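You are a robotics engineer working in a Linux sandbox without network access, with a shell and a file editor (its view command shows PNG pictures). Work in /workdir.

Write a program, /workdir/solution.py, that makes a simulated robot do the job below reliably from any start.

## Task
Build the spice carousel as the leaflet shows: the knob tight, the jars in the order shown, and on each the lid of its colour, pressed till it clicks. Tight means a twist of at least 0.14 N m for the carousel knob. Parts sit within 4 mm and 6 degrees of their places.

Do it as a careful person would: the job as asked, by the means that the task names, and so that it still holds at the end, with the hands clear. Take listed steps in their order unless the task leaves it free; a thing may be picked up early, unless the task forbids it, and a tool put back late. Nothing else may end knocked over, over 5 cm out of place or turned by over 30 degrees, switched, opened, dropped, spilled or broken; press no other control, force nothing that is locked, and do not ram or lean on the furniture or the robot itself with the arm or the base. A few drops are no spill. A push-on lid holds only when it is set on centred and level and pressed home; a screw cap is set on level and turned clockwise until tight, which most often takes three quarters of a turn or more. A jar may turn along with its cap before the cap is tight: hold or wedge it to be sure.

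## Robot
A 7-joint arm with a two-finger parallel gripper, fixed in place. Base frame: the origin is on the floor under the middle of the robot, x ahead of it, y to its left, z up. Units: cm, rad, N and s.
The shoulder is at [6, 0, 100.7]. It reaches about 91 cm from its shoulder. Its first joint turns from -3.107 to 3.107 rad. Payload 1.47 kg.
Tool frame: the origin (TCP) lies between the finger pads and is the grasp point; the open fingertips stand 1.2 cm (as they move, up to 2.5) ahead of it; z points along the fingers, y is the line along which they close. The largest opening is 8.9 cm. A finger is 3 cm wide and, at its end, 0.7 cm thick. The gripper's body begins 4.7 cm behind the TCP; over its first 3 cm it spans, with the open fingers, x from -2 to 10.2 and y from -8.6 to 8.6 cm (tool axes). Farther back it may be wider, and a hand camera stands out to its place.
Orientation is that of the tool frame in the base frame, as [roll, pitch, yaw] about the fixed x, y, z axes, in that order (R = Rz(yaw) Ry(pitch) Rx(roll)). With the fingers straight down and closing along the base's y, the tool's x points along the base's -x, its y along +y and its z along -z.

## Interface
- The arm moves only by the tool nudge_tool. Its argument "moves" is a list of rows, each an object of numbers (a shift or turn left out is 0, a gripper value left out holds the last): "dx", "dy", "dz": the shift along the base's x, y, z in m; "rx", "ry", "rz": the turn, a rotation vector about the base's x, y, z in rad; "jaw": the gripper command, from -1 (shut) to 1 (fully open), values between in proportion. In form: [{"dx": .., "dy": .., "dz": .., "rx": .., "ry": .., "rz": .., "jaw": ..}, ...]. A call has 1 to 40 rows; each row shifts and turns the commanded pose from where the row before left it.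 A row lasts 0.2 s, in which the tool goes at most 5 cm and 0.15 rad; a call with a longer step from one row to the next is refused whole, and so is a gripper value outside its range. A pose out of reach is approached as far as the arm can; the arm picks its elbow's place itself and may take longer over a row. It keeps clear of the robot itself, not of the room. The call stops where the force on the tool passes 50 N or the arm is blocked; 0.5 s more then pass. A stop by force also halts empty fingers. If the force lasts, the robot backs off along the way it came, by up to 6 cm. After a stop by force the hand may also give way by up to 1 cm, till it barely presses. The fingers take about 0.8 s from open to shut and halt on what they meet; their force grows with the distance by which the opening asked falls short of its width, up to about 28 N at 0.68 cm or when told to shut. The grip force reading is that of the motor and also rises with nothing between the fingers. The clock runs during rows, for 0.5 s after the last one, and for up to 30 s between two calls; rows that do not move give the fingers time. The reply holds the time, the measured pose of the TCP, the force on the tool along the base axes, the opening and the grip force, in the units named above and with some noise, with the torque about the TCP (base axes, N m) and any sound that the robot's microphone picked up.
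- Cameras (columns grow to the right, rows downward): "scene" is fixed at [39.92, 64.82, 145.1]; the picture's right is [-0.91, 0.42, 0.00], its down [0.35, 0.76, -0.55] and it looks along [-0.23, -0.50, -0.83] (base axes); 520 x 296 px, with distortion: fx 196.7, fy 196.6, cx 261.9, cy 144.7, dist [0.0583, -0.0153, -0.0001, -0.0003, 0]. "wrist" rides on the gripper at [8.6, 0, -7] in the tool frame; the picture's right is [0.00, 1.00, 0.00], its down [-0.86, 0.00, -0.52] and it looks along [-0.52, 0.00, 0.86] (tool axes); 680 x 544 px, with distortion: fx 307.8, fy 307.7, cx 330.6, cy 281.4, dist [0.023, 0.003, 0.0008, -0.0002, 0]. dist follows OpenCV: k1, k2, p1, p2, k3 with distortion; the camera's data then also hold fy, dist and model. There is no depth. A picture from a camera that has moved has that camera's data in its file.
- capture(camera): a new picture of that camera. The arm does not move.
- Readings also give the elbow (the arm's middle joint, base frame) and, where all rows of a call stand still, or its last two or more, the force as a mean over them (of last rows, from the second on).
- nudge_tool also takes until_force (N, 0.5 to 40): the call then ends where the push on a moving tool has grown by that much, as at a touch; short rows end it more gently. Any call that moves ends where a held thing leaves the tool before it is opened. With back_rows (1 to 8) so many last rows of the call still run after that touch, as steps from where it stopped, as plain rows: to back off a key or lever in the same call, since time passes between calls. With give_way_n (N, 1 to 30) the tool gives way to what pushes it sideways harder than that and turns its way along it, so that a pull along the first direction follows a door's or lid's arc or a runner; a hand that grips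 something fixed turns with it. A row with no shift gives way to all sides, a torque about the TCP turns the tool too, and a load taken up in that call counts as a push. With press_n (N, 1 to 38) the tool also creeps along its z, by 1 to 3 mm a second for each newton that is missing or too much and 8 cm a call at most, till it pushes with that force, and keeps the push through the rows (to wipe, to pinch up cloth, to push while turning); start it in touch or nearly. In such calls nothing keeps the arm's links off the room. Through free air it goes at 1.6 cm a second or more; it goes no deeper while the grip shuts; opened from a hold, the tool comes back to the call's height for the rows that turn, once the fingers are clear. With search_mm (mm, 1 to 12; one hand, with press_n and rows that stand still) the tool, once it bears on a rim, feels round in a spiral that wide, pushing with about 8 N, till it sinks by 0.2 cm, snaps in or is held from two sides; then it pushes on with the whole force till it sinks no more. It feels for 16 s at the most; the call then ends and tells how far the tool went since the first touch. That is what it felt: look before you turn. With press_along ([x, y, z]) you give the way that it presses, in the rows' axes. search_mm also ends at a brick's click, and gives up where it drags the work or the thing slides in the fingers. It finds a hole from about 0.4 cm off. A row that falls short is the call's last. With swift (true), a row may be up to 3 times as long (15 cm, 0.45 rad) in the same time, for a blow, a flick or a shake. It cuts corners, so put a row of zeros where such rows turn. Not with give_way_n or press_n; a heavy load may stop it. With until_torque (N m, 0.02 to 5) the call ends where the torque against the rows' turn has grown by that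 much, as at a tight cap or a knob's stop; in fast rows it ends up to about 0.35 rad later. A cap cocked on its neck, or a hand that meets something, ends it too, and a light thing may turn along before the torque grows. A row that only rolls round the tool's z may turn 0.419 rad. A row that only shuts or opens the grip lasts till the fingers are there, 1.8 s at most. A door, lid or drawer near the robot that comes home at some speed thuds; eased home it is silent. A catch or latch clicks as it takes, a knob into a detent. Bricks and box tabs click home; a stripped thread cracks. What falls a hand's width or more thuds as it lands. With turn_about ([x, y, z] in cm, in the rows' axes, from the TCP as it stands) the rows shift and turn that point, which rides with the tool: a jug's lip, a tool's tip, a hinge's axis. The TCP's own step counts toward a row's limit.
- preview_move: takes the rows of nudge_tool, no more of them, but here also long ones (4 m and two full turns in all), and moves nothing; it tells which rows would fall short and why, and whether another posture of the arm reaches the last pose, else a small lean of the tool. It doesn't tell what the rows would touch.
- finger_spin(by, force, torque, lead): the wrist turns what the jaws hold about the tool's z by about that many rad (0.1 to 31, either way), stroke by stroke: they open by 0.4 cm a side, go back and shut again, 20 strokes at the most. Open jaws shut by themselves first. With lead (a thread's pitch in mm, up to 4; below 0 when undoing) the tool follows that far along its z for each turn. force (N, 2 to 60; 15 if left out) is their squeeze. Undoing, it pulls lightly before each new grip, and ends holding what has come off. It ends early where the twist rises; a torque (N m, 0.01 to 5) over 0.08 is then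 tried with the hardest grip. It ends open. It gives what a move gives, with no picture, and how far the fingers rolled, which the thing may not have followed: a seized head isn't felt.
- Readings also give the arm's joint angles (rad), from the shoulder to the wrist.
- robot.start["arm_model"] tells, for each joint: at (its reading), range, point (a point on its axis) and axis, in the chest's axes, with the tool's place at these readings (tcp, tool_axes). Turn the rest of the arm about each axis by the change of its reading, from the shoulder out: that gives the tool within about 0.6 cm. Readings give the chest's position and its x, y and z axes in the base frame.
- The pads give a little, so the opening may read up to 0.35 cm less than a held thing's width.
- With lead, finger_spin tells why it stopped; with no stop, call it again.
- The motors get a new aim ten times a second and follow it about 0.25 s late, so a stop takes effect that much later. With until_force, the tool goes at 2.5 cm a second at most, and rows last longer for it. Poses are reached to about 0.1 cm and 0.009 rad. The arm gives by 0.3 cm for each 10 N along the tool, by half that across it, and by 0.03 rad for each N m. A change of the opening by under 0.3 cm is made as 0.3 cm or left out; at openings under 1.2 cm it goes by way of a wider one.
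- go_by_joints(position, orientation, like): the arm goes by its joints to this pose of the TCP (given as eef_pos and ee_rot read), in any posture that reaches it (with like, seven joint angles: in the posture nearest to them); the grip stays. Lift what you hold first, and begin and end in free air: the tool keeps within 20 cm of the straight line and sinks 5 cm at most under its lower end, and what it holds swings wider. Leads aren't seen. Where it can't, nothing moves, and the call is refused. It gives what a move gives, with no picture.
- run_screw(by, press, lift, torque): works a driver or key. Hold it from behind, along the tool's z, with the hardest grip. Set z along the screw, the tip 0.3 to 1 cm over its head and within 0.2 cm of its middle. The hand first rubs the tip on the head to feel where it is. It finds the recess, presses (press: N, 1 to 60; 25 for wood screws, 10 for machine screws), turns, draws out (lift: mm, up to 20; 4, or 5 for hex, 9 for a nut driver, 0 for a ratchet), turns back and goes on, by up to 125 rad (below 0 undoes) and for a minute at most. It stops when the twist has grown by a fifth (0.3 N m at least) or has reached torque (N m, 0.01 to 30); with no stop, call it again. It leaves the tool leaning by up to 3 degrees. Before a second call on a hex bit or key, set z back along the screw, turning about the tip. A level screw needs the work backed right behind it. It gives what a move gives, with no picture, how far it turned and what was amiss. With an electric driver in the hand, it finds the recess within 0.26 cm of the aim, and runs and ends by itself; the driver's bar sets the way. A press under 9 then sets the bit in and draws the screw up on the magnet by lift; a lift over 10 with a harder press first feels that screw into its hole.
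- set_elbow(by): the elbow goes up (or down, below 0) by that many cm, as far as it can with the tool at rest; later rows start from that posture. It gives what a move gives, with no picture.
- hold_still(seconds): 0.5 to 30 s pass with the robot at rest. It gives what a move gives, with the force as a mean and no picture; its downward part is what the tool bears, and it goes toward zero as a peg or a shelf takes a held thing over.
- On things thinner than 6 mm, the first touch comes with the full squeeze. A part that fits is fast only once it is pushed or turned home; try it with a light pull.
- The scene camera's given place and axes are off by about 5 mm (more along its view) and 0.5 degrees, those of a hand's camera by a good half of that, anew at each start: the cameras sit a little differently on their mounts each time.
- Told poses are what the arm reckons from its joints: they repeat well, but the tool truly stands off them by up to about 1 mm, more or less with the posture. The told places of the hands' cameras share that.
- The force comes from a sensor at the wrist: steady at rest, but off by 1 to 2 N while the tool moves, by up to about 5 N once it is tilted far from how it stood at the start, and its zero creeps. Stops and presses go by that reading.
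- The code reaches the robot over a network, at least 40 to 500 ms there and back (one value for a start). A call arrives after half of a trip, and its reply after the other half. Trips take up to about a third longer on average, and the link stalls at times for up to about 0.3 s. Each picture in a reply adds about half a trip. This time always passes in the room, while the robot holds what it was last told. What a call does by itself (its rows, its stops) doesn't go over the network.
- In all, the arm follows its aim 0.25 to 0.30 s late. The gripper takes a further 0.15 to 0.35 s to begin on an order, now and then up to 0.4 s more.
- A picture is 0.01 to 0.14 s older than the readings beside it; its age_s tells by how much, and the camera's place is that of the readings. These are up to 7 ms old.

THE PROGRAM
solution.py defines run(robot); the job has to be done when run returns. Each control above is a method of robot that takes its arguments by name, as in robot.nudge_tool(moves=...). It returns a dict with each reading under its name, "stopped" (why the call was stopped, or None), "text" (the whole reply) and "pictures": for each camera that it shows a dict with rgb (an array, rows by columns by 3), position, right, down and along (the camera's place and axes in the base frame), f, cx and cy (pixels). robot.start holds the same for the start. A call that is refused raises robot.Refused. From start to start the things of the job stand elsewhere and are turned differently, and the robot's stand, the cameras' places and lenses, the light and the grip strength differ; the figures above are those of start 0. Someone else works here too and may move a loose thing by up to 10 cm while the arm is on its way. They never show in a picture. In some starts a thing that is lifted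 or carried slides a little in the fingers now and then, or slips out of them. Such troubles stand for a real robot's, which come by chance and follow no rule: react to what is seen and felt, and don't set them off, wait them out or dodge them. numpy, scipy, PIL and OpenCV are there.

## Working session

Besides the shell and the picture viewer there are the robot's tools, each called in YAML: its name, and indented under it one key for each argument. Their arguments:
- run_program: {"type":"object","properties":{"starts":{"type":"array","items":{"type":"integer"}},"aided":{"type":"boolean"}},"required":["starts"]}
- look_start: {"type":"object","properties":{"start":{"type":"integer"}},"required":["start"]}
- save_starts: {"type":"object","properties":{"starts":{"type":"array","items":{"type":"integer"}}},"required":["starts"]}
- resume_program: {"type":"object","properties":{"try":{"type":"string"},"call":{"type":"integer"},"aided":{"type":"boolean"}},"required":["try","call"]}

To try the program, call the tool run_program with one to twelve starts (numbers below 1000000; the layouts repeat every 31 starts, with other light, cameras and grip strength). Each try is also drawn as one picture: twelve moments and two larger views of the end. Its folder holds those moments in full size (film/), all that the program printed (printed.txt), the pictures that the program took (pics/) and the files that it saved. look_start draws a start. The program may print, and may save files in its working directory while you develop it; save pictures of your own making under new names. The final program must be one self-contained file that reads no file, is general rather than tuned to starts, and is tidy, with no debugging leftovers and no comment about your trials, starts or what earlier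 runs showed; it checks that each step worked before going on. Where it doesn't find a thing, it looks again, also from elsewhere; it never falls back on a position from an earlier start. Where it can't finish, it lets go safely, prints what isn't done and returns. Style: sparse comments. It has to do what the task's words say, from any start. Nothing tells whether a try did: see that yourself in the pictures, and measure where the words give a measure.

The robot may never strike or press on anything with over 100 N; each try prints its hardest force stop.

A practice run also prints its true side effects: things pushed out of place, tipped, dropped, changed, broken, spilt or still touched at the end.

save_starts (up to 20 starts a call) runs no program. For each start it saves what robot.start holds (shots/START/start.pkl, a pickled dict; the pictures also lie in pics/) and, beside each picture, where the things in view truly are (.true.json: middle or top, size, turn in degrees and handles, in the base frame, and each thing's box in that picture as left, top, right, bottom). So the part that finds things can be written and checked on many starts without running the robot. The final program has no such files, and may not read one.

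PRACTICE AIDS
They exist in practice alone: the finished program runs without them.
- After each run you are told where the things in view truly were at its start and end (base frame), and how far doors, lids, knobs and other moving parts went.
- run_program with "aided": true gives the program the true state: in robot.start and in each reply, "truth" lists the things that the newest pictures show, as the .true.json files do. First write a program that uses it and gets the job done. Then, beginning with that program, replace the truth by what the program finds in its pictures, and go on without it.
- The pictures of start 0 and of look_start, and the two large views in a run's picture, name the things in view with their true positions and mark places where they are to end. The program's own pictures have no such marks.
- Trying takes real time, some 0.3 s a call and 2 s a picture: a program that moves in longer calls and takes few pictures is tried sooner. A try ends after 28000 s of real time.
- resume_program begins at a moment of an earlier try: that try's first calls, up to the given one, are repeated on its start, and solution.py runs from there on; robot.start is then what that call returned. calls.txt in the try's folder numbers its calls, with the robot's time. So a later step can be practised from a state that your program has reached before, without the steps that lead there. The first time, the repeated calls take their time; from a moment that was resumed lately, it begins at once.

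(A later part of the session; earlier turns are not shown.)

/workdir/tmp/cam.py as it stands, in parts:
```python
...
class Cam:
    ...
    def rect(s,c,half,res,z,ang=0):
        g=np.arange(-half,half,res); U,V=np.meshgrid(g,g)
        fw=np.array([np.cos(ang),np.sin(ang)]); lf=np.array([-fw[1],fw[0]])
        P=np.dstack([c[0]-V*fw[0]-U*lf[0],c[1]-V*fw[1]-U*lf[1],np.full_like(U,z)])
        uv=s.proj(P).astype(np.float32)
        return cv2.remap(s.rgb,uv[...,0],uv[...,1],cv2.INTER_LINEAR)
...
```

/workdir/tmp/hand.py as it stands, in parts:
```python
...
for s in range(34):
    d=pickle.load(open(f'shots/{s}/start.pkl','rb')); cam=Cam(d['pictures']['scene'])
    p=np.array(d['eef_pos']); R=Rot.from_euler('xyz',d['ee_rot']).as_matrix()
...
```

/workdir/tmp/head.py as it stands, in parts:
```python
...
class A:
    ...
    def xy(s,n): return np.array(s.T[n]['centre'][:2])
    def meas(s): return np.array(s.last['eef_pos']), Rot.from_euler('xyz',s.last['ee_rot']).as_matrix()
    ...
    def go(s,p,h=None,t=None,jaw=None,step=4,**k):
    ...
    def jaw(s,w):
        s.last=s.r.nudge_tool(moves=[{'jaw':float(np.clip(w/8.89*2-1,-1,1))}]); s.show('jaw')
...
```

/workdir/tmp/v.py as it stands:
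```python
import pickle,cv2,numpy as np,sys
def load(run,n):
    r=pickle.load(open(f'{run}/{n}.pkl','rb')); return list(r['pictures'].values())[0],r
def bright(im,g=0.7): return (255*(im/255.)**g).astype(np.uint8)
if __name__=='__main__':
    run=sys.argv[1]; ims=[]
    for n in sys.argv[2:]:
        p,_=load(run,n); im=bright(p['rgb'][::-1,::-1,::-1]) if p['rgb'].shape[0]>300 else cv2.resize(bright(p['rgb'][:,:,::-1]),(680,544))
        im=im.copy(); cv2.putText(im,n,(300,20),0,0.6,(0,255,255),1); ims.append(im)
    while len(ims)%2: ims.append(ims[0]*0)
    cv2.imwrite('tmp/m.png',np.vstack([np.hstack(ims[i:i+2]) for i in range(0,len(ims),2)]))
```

View /workdir/tmp/m.png

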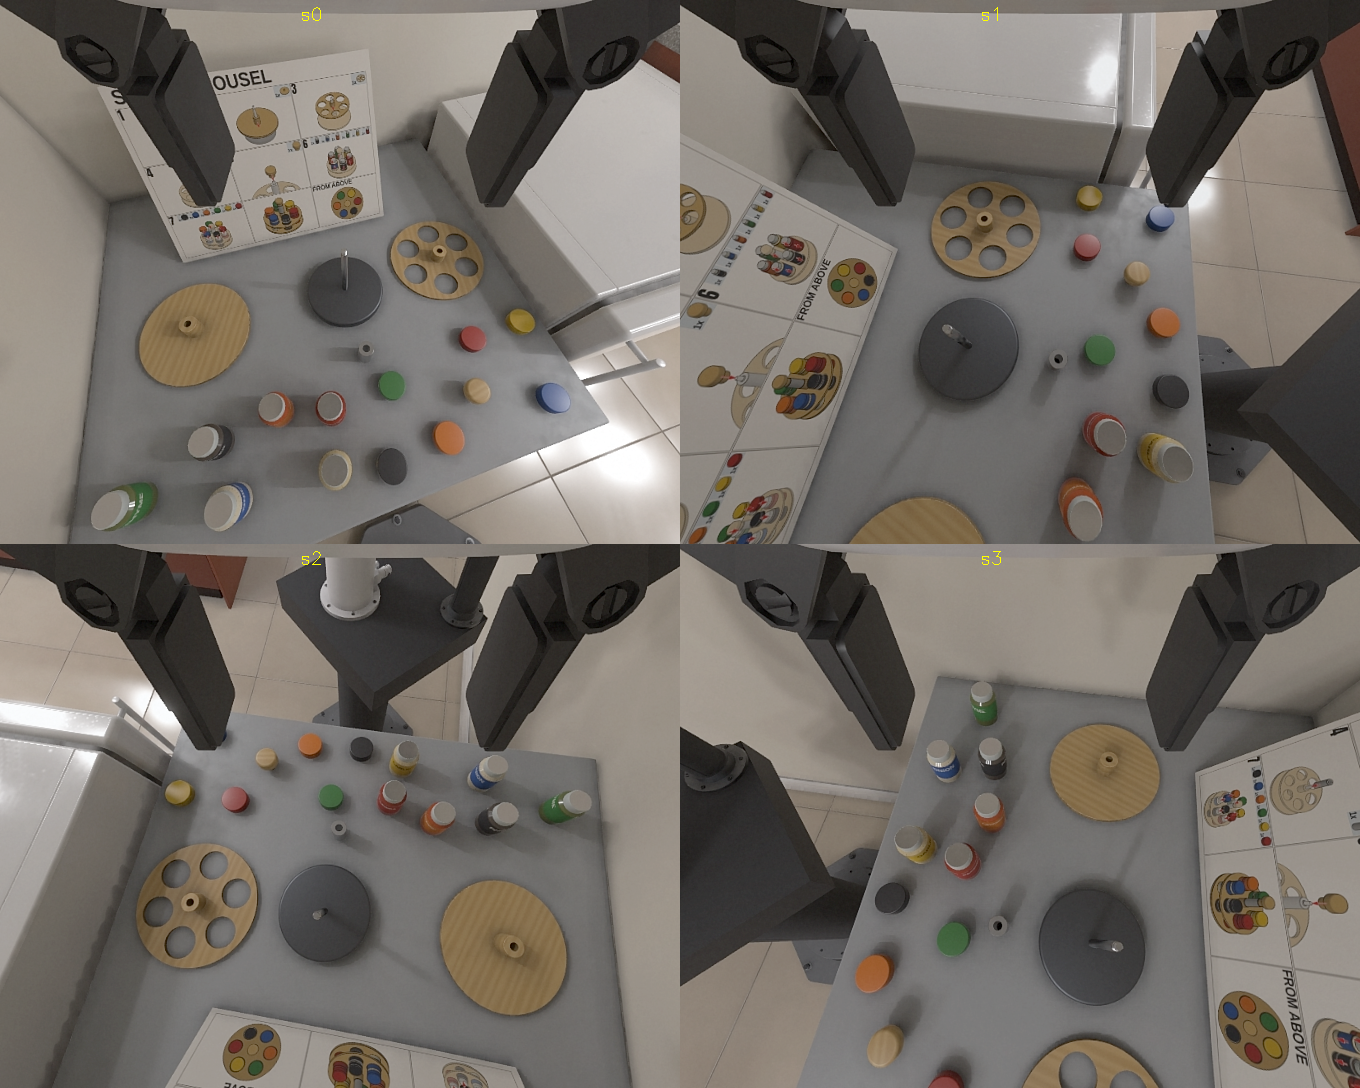

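```bash
cd /workdir; python - <<'E'
import pickle,cv2,numpy as np,sys
sys.path.insert(0,'tmp')
from v import *
ims=[]
for s,n in ((1,'s0'),(3,'s0'),(7,'s0'),(10,'s0'),(20,'s0'),(20,'s2')):
    p,_=load(f'runs/006_start{s}',n); im=p['rgb'][::-1,::-1,::-1].copy(); cv2.putText(im,f'{s}{n}',(300,20),0,0.6,(0,255,255),1); ims.append(im)
cv2.imwrite('tmp/m.png',np.vstack([np.hstack(ims[i:i+3]) for i in range(0,len(ims),3)]))
ims=[]
for s in range(0,24):
    r=pickle.load(open(f'shots/{s}/start.pkl','rb')); im=r['pictures']['scene']['rgb'][...,::-1].copy(); cv2.putText(im,f'{s}',(10,20),0,0.6,(0,255,255),1); ims.append(im)
cv2.imwrite('tmp/a.png',np.vstack([np.hstack(ims[i:i+4]) for i in range(0,len(ims),4)]))
E
```

```text
(no output)
```

View /workdir/tmp/m.png

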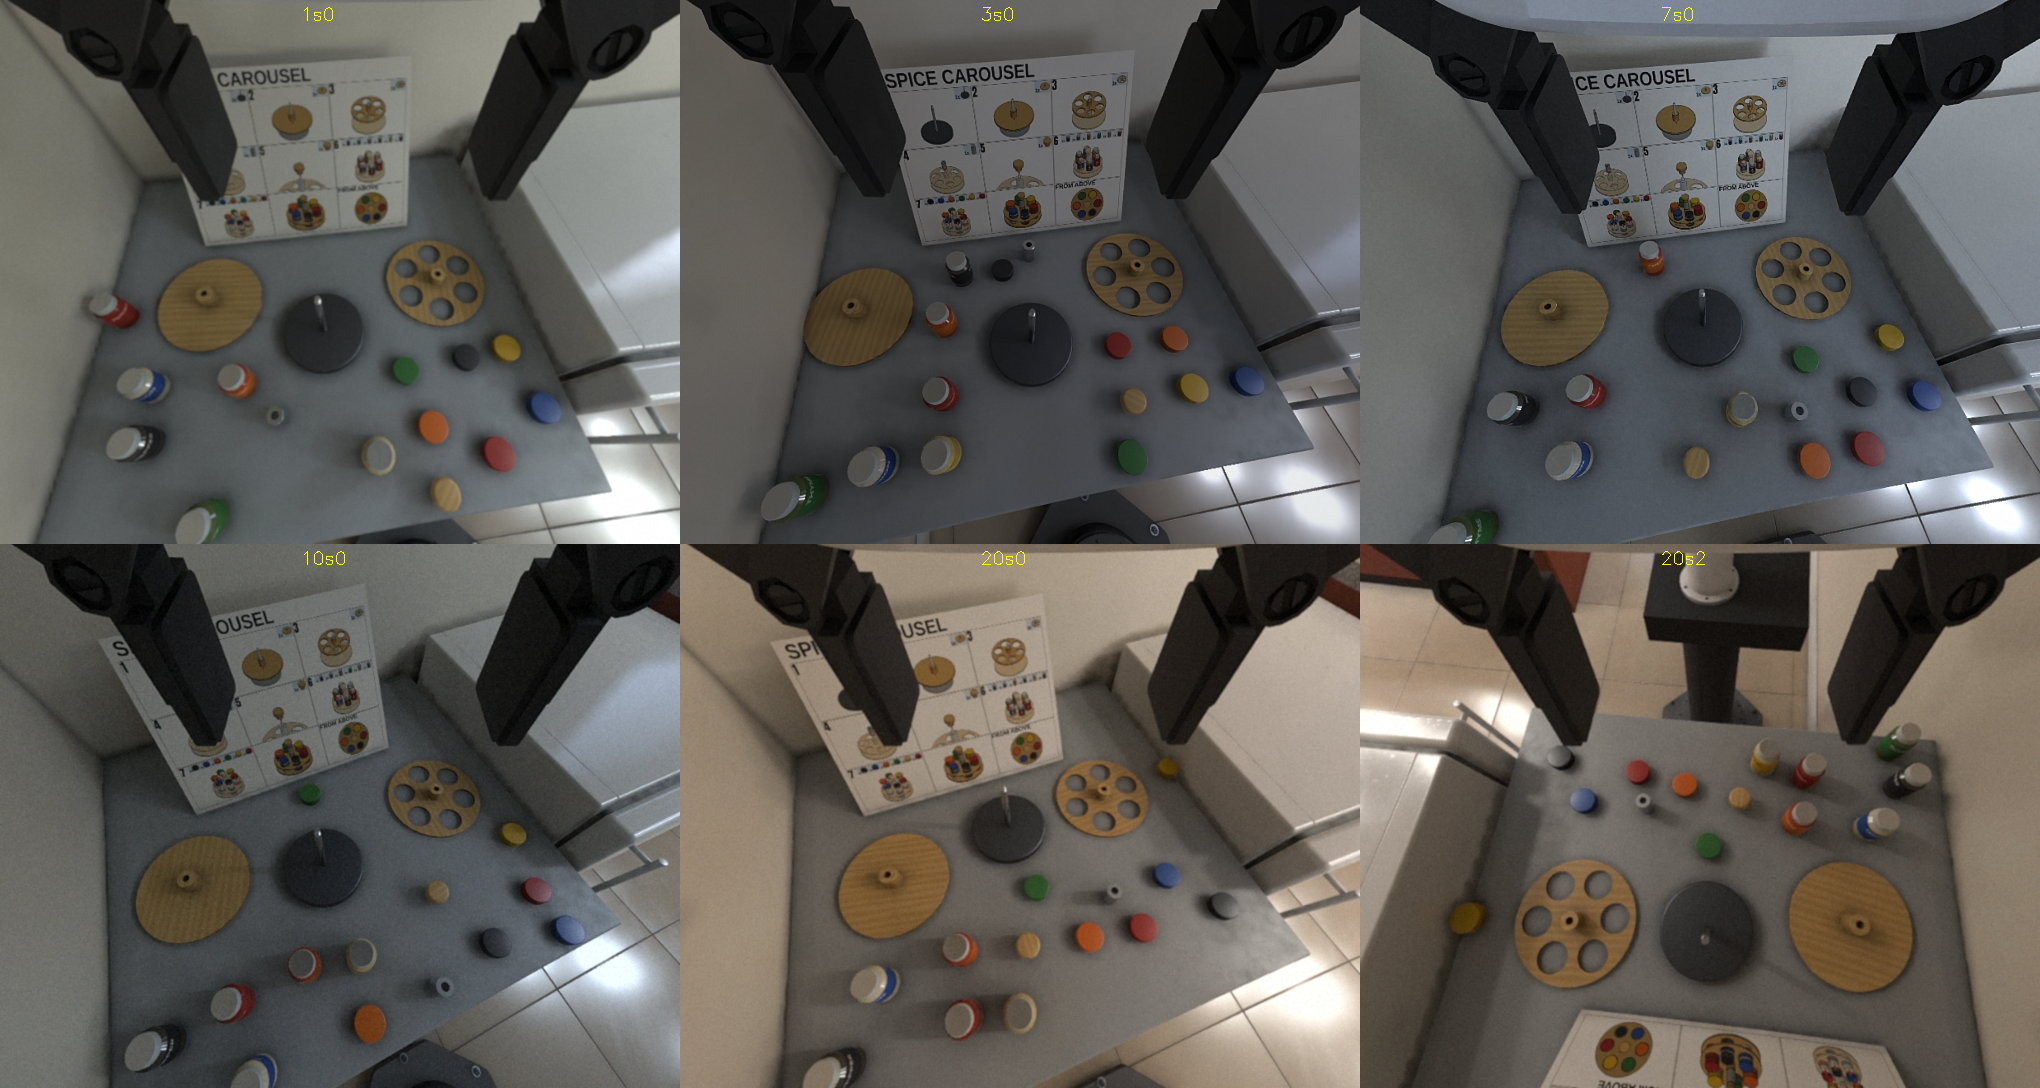

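View /workdir/tmp/a.png

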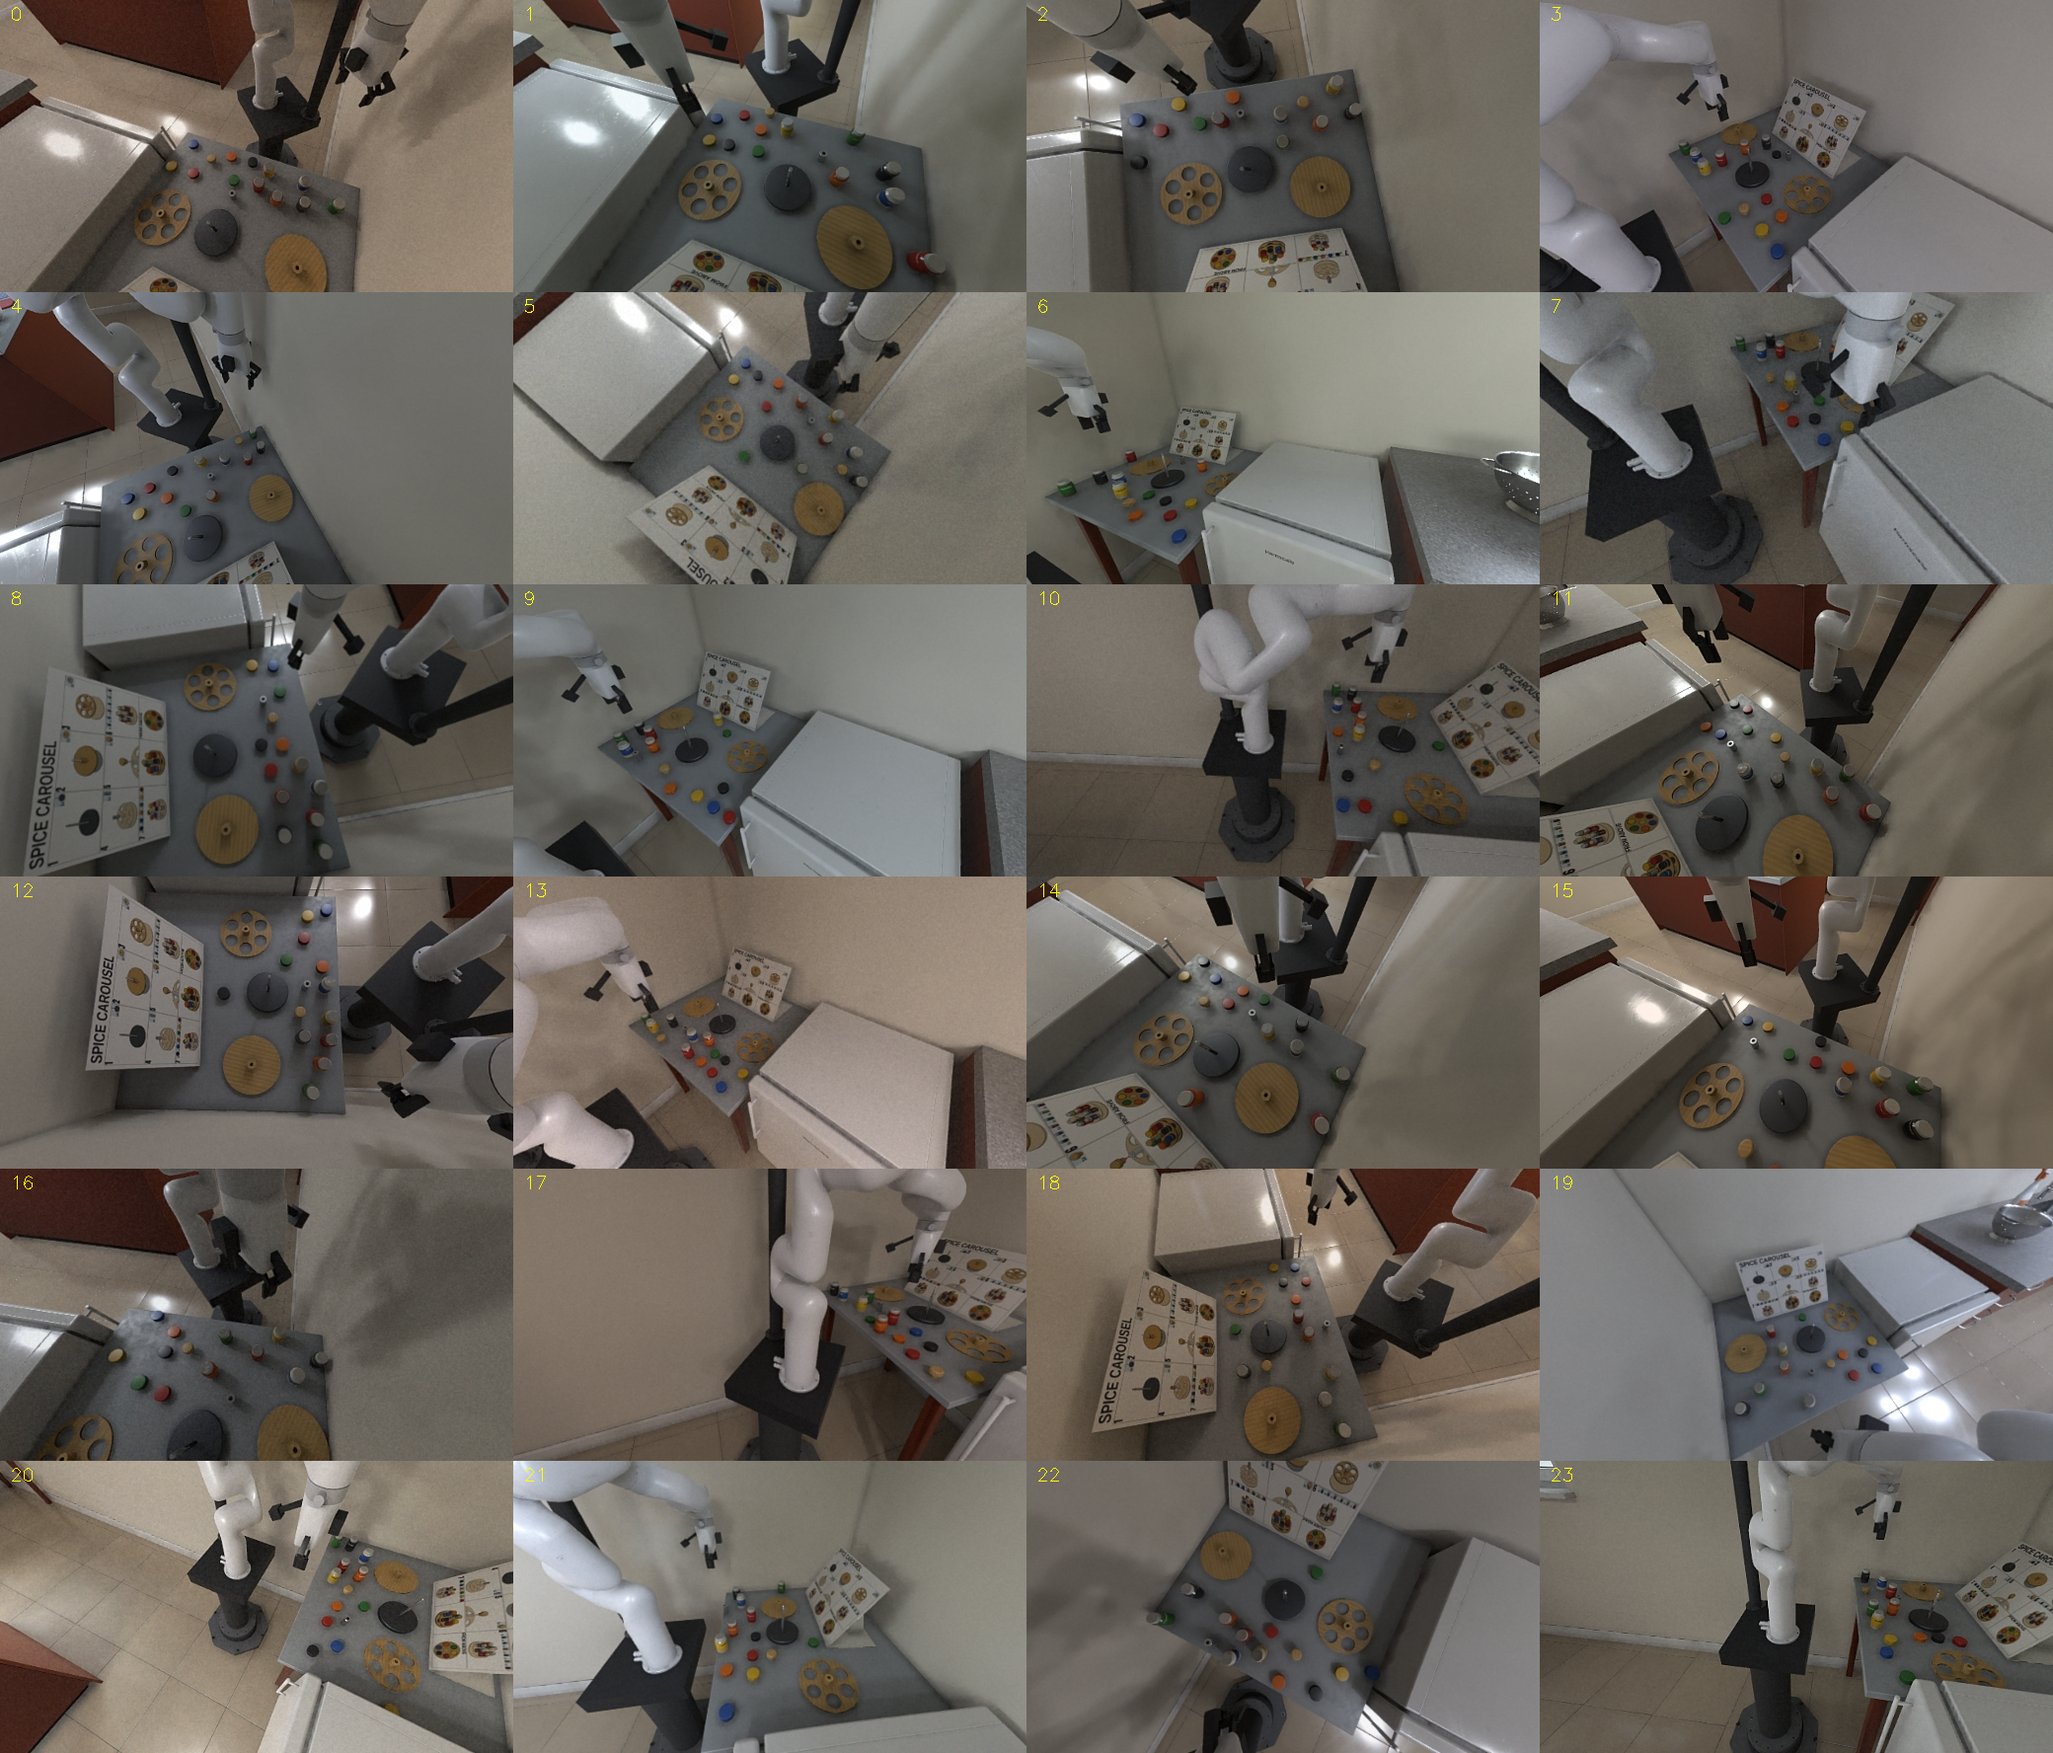

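```bash
cd /workdir; python - <<'E'
import pickle,cv2,numpy as np,sys
sys.path.insert(0,'tmp')
from cam import *
r=pickle.load(open('shots/0/start.pkl','rb'))
print(r.keys()); am=r['arm_model']; print(am if len(str(am))<2500 else am.keys())
for s in range(0,31):
    r=pickle.load(open(f'shots/{s}/start.pkl','rb')); print(s,r['eef_pos'],np.round(r['ee_rot'],1),r['chest position'],np.round(r['joint angles'],1)[[0,2,6]], end=' | ' if s%2==0 else '\n')
ims=[]
for s,ang in ((0,np.radians(48)),(3,0),(20,0)):
    cs=[load(f'runs/006_start{s}',n)[0] for n in ('s0','s1','s2','s3')]
    T={t['name']:t for t in load(f'runs/006_start{s}','s0')[1]['truth']}
    c=np.array(T['carousel base']['centre'][:2])
    R=[k.rect(c,51,0.15,74,ang) for k in cs]
    ims.append(np.median(R,0).astype(np.uint8)[...,::-1])
cv2.imwrite('tmp/m.png',(255*(np.hstack(ims)/255)**0.7).astype(np.uint8))
E
cat runs/006_start0/pics/$(ls runs/006_start0/pics | grep json | tail -1); ls runs/006_start0/pics; head -5 runs/006_start0/calls.txt | cut -c1-300
```

```text
dict_keys(['stopped', 'text', 't', 'eef_pos', 'ee_rot', 'ft_force', 'ft_torque', 'width', 'grip_force', 'joint angles', 'elbow', 'chest position', 'chest axes', 'pictures', 'arm_model'])
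{'at': [1.72316, -0.30788, 0.01676, 1.99735, 0.00489, 1.45229, -1.40255], 'range': [[-3.05433, 3.05433], [-2.02458, 2.05949], [-3.05433, 3.05433], [-0.05236, 3.15905], [-3.05433, 3.05433], [-1.65806, 3.10669], [-3.05433, 3.05433]], 'point': [[6.0, 0.0, 0.0], [6.0, 0.0, 0.0], [7.35, -8.77, 27.92], [6.5, -3.84, 29.51], [0.63, 30.59, 33.15], [0.63, 30.59, 33.15], [-0.64, 38.08, 23.45]], 'axis': [[0.0, 0.0, 1.0], [-0.9884, -0.1517, 0.0], [0.046, -0.2995, 0.953], [-0.9859, -0.1675, -0.0051], [-0.1658, 0.979, -0.1185], [-0.986, -0.167, -0.0002], [0.0003, -0.0003, -1.0]], 'slides': [False, False, False, False, False, False, False], 'tcp': [-0.63, 38.07, 8.47], 'tool_axes': [[-1.0, 0.0005, -0.0003], [0.0005, 1.0, -0.0003], [0.0003, -0.0003, -1.0]]}
0 [-0.64, 38.08, 109.17] [3.1 0.  3.1] [-0.0, 0.01, 100.71] [ 1.7  0.  -1.4] | 1 [43.38, 31.18, 101.71] [-3.1  0.   3.1] [0.0, -0.01, 100.69] [ 0.7  0.  -2.4]
2 [37.7, 35.79, 102.85] [-3.1  0.  -3.1] [-0.0, -0.0, 100.7] [ 0.8  0.  -2.3] | 3 [47.31, 21.9, 102.14] [-3.1 -0.   3.1] [0.01, 0.02, 100.69] [ 0.5  0.  -2.7]
4 [-1.69, 41.6, 105.52] [-3.1  0.  -3.1] [-0.01, -0.01, 100.7] [ 1.8  0.  -1.4] | 5 [18.61, 40.56, 98.37] [-3.1  0.   3.1] [0.0, -0.0, 100.71] [ 1.3  0.  -1.9]
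6 [41.89, 24.6, 105.43] [3.1 0.  3.1] [-0.01, 0.01, 100.71] [ 0.6 -0.  -2.5] | 7 [46.93, -25.48, 99.24] [3.1 0.  3.1] [-0.02, -0.01, 100.7] [-0.5 -0.   2.6]
8 [31.5, 31.42, 99.86] [3.1 0.  3.1] [0.01, -0.01, 100.71] [ 0.9  0.  -2.3] | 9 [43.87, 28.06, 102.6] [-3.1  0.   3.1] [-0.0, 0.0, 100.71] [ 0.6  0.  -2.5]
10 [44.03, 0.65, 108.37] [-3.1  0.   3.1] [-0.0, -0.01, 100.71] [ 1.4 -0.9 -2.6] | 11 [38.63, 25.5, 108.98] [-3.1  0.   3.1] [0.01, -0.0, 100.68] [ 0.7 -0.1 -2.5]
12 [3.48, 46.89, 105.08] [ 3.1  0.  -3.1] [-0.0, 0.0, 100.71] [ 1.6  0.  -1.5] | 13 [37.0, 12.81, 107.25] [-3.1  0.  -3.1] [0.01, -0.01, 100.7] [ 1.2 -0.6 -2.4]
14 [21.2, 39.92, 103.96] [3.1 0.  3.1] [-0.02, 0.01, 100.7] [ 1.2  0.  -1.9] | 15 [40.9, 21.71, 104.72] [-3.1  0.   3.1] [0.02, 0.01, 100.7] [ 1.  -0.4 -2.5]
16 [9.12, 45.59, 105.08] [ 3.1  0.  -3.1] [-0.01, 0.01, 100.69] [ 1.5  0.  -1.6] | 17 [31.56, 40.33, 98.42] [3.1 0.  3.1] [-0.01, 0.02, 100.69] [ 1.   0.  -2.1]
18 [45.65, 7.52, 99.34] [-3.1  0.  -3.1] [-0.01, 0.0, 100.71] [ 1.6 -1.1 -2.4] | 19 [5.83, 39.05, 102.87] [-3.1  0.   3.1] [0.01, 0.0, 100.7] [ 1.5  0.  -1.6]
20 [35.81, -11.36, 108.78] [ 3.1  0.  -3.1] [-0.0, 0.01, 100.71] [-0.5  0.1  2.7] | 21 [23.46, 31.37, 98.35] [-3.1  0.   3.1] [0.01, 0.0, 100.7] [ 1.1  0.  -2.1]
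22 [27.78, 34.98, 99.94] [-3.1  0.  -3.1] [0.02, -0.01, 100.7] [ 1.   0.  -2.1] | 23 [39.67, 33.95, 103.97] [-3.1  0.  -3.1] [0.02, -0.0, 100.71] [ 0.8 -0.  -2.4]
24 [43.89, 8.25, 106.77] [ 3.1 -0.   3.1] [0.01, -0.01, 100.71] [ 1.5 -0.9 -2.4] | 25 [39.34, 24.34, 108.09] [ 3.1  0.  -3.1] [0.01, 0.0, 100.71] [ 0.8 -0.1 -2.5]
26 [40.23, 9.86, 105.16] [3.1 0.  3.1] [-0.0, 0.0, 100.69] [ 1.2 -0.7 -2.5] | 27 [36.26, 13.37, 102.97] [-3.1  0.   3.1] [0.01, 0.01, 100.69] [ 1.2 -0.6 -2.4]
28 [45.41, 9.12, 103.96] [3.1 0.  3.1] [0.02, 0.01, 100.71] [ 1.6 -1.1 -2.4] | 29 [43.96, 26.87, 103.02] [-3.1  0.   3.1] [0.01, 0.0, 100.7] [ 0.6  0.  -2.5]
30 [3.37, 44.78, 109.06] [ 3.1  0.  -3.1] [-0.01, -0.0, 100.71] [ 1.6  0.  -1.5] | {"position": [39.92, 64.82, 145.1], "right": [-0.9069, 0.4213, 0.0], "down": [0.3512, 0.7561, -0.5522], "along": [-0.2326, -0.5008, -0.8337], "f": 196.7, "cx": 261.9, "cy": 144.7, "fy": 196.6, "dist": [0.0583, -0.0153, -0.0001, -0.0003, 0], "model": "radial", "age_s": 0.114}000_scene.json
000_scene.png
000_wrist.json
000_wrist.png
004_wrist.json
004_wrist.png
007_wrist.json
007_wrist.png
010_wrist.json
010_wrist.png
012_wrist.json
012_wrist.png
013_scene.json
013_scene.png
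1 2.5 s nudge_tool
2 5.2 s nudge_tool
3 5.4 s capture
4 6.6 s set_elbow
5 9.2 s nudge_tool
```

View /workdir/tmp/m.png

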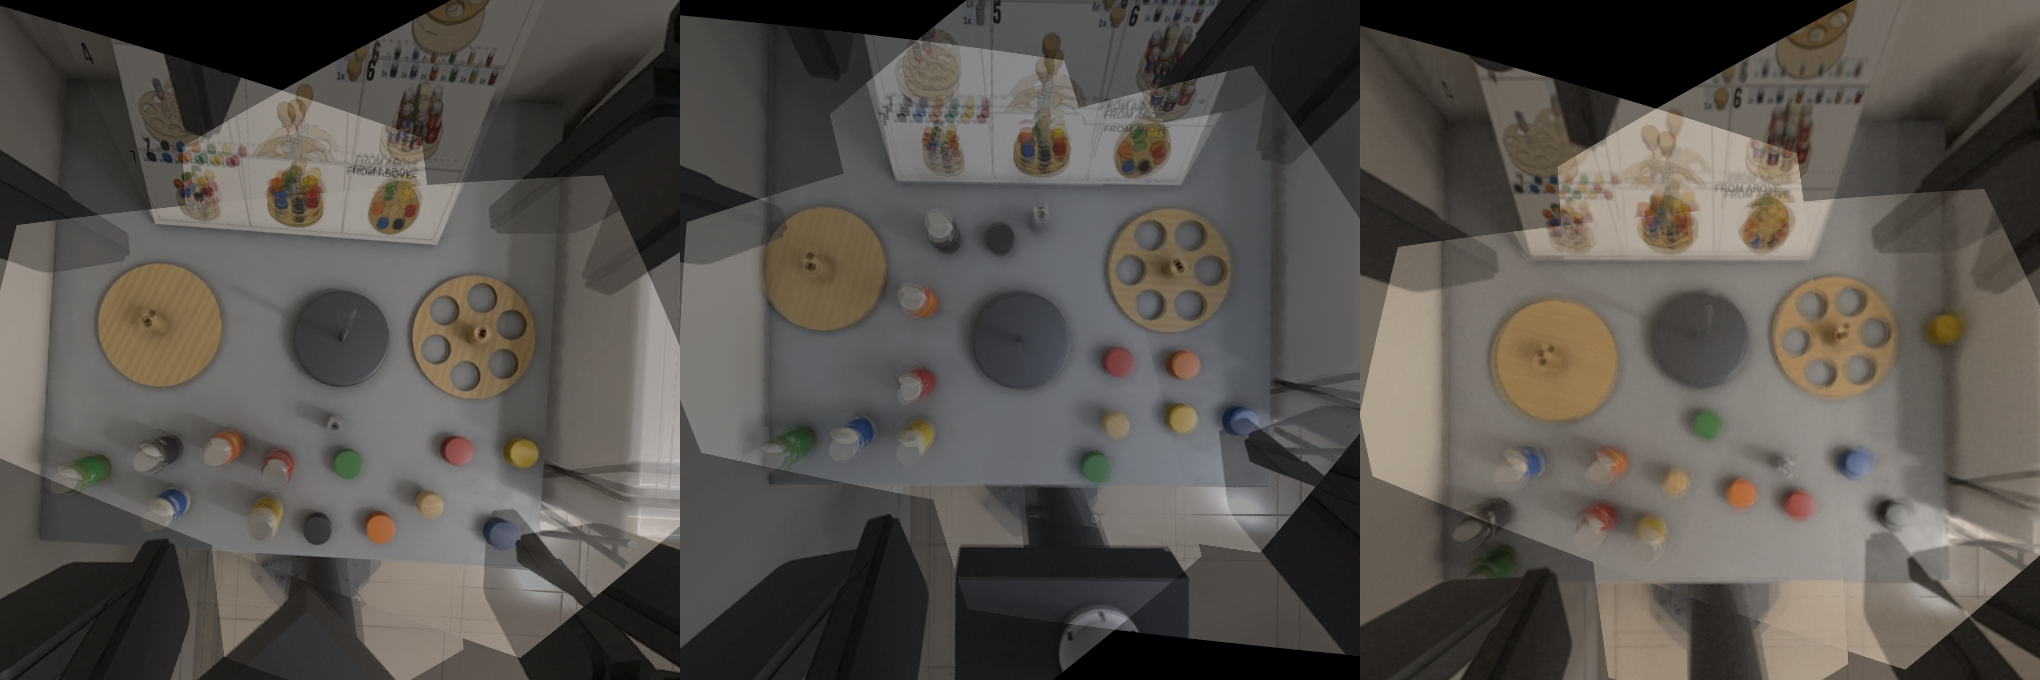

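```bash
cd /workdir; cat tmp/head.py > solution.py; cat >> solution.py <<'E'
def run(robot):
    a=A(robot); b=a.xy('carousel base'); print('base',b); a.quiet=True
    a.go([48,20,104]); a.jaw(0)
    a.go([50,b[1]+20,100],h=np.pi/2,t=0.6)
    a.go([50,b[1]+28,92]); a.go([50,b[1]+44,92],until_force=3)
    p,R=a.meas(); print('wall tip',p+R[:,2]*2.15,a.last['stopped'],a.last['ft_force'])
    a.go([50,b[1]+20,102]); a.go([50,b[1],104],h=-np.pi/2,t=0.6)
    a.go([58,b[1]-28,98]); a.go([58,b[1]-32,83]); a.go([58,b[1]-45,83],until_force=3)
    p,R=a.meas(); print('fridge tip',p+R[:,2]*2.15,a.last['stopped'],a.last['ft_force'])
    a.go([58,b[1]-32,83]); a.go([58,b[1]-32,95],t=0); a.go([56,b[1]-47,95]); a.go([56,b[1]-47,80],until_force=3)
    p,R=a.meas(); print('fridge top',p+R[:,2]*2.15,a.last['stopped'],a.last['ft_force'])
    a.go([56,b[1]-47,100])
E
python - <<'E'
import pickle,cv2,numpy as np,sys
sys.path.insert(0,'/workdir/tmp')
from cam import *
k,r=load('/workdir/runs/006_start3','s2')
T={t['name']:t for t in r['truth']}; c=np.array(T['carousel base']['centre'][:2]); print(c)
for n in ('s1','s2','s3'):
    k,r=load('/workdir/runs/006_start3',n)
    im=k.rect(c,51,0.1,74,0).astype(float).sum(2)[450:640].mean(0); g=np.abs(np.gradient(im))
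    for a,b in ((100,170),(860,930)):
        i=a+g[a:b].argmax(); print(n,c[1]+51-i*0.1,g[i].round(1))
E
```

```text
[51.4 12. ]
s1 53.0 0.0
s1 -25.5 10.4
s2 49.7 15.9
s2 -26.10000000000001 11.0
s3 49.7 12.0
s3 -23.0 0.0
```

run_program:
  starts: [3]
  aided: true

```text
start 3: the program ran to its end; ended at 44 s after 15 calls; force stops 0; side effects: none; picture: runs/014_start3/film.png
truly, at the start (base frame, cm): carousel base middle [51.4, 12.0, 81.3], turned -9.0 degrees; bamboo turntable middle [61.8, 40.9, 76.0], turned 170.0 degrees; bamboo jar ring middle [61.8, -10.0, 75.5], turned -90.0 degrees; steel sleeve middle [68.7, 9.4, 76.3], turned -164.0 degrees; red spice jar middle [45.3, 26.6, 77.5], turned 127.0 degrees; yellow spice jar middle [37.8, 26.6, 77.5], turned -76.0 degrees; green spice jar middle [36.6, 44.3, 77.5], turned 20.0 degrees; orange spice jar middle [56.9, 26.2, 77.5], turned -167.0 degrees; blue spice jar middle [38.1, 35.3, 77.5], turned 136.0 degrees; black spice jar middle [66.2, 22.7, 77.5], turned 19.0 degrees; carousel knob middle [39.7, -1.4, 75.6], turned 57.0 degrees; red jar lid middle [48.3, -2.3, 74.8], turned -78.0 degrees; yellow jar lid middle [40.1, -11.5, 74.8], turned 108.0 degrees; green jar lid middle [33.1, 0.9, 74.8], turned 8.0 degrees; orange jar lid middle [47.9, -11.9, 74.8], turned -46.0 degrees; blue jar lid middle [39.7, -20.4, 74.8], turned -85.0 degrees
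truly, at the end (base frame, cm): carousel base middle [51.4, 12.0, 81.3], turned -9.0 degrees; bamboo turntable middle [61.8, 40.9, 76.0], turned 170.0 degrees; bamboo jar ring middle [61.8, -10.0, 75.5], turned -90.0 degrees; steel sleeve middle [68.7, 9.4, 76.3], turned -164.0 degrees; red spice jar middle [45.3, 26.6, 77.5], turned 127.0 degrees; yellow spice jar middle [37.8, 26.6, 77.5], turned -76.0 degrees; green spice jar middle [36.6, 44.3, 77.5], turned 20.0 degrees; orange spice jar middle [56.9, 26.2, 77.5], turned -167.0 degrees; blue spice jar middle [38.1, 35.3, 77.5], turned 136.0 degrees; black spice jar middle [66.2, 22.7, 77.5], turned 19.0 degrees; carousel knob middle [39.7, -1.4, 75.6], turned 57.0 degrees; red jar lid middle [48.3, -2.3, 74.8], turned -78.0 degrees; yellow jar lid middle [40.1, -11.5, 74.8], turned 108.0 degrees; green jar lid middle [33.1, 0.9, 74.8], turned 8.0 degrees; orange jar lid middle [47.9, -11.9, 74.8], turned -46.0 degrees; blue jar lid middle [39.7, -20.4, 74.8], turned -85.0 degrees
base [51.4 12. ]
wall tip [50.21152182 48.59575468 90.27674361] stopped in row 3: the force on the tool changed by as much as was asked; the commanded pose now lies on the row's line, as far along as the tool got [0.1, -1.2, 0.6]
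fridge tip [ 57.91494712 -26.12221249  81.12432679] stopped in row 2: the force on the tool changed by as much as was asked; the commanded pose now lies on the row's line, as far along as the tool got [0.0, 1.3, 0.1]
fridge top [ 56.04341647 -34.98430614  85.23000703] stopped in row 3: the force on the tool changed by as much as was asked; the commanded pose now lies on the row's line, as far along as the tool got [-0.2, 0.5, 1.0]
```

```bash
cd /workdir; python - <<'E'
import pickle,cv2,numpy as np,sys
sys.path.insert(0,'tmp')
from v import *
ims=[]
for run,n in (('007','jar0'),('007','knob0'),('009','sleeve_over'),('010','knob_over'),('012','jar_over'),('012','lid_over')):
    p,_=load(f'runs/{run}_start0',n); im=bright(p['rgb'][::-1,::-1,::-1]).copy(); cv2.putText(im,f'{n}',(300,20),0,0.6,(0,255,255),1); ims.append(im)
cv2.imwrite('tmp/m.png',np.vstack([np.hstack(ims[i:i+3]) for i in range(0,len(ims),3)]))
E
```

```text
(no output)
```

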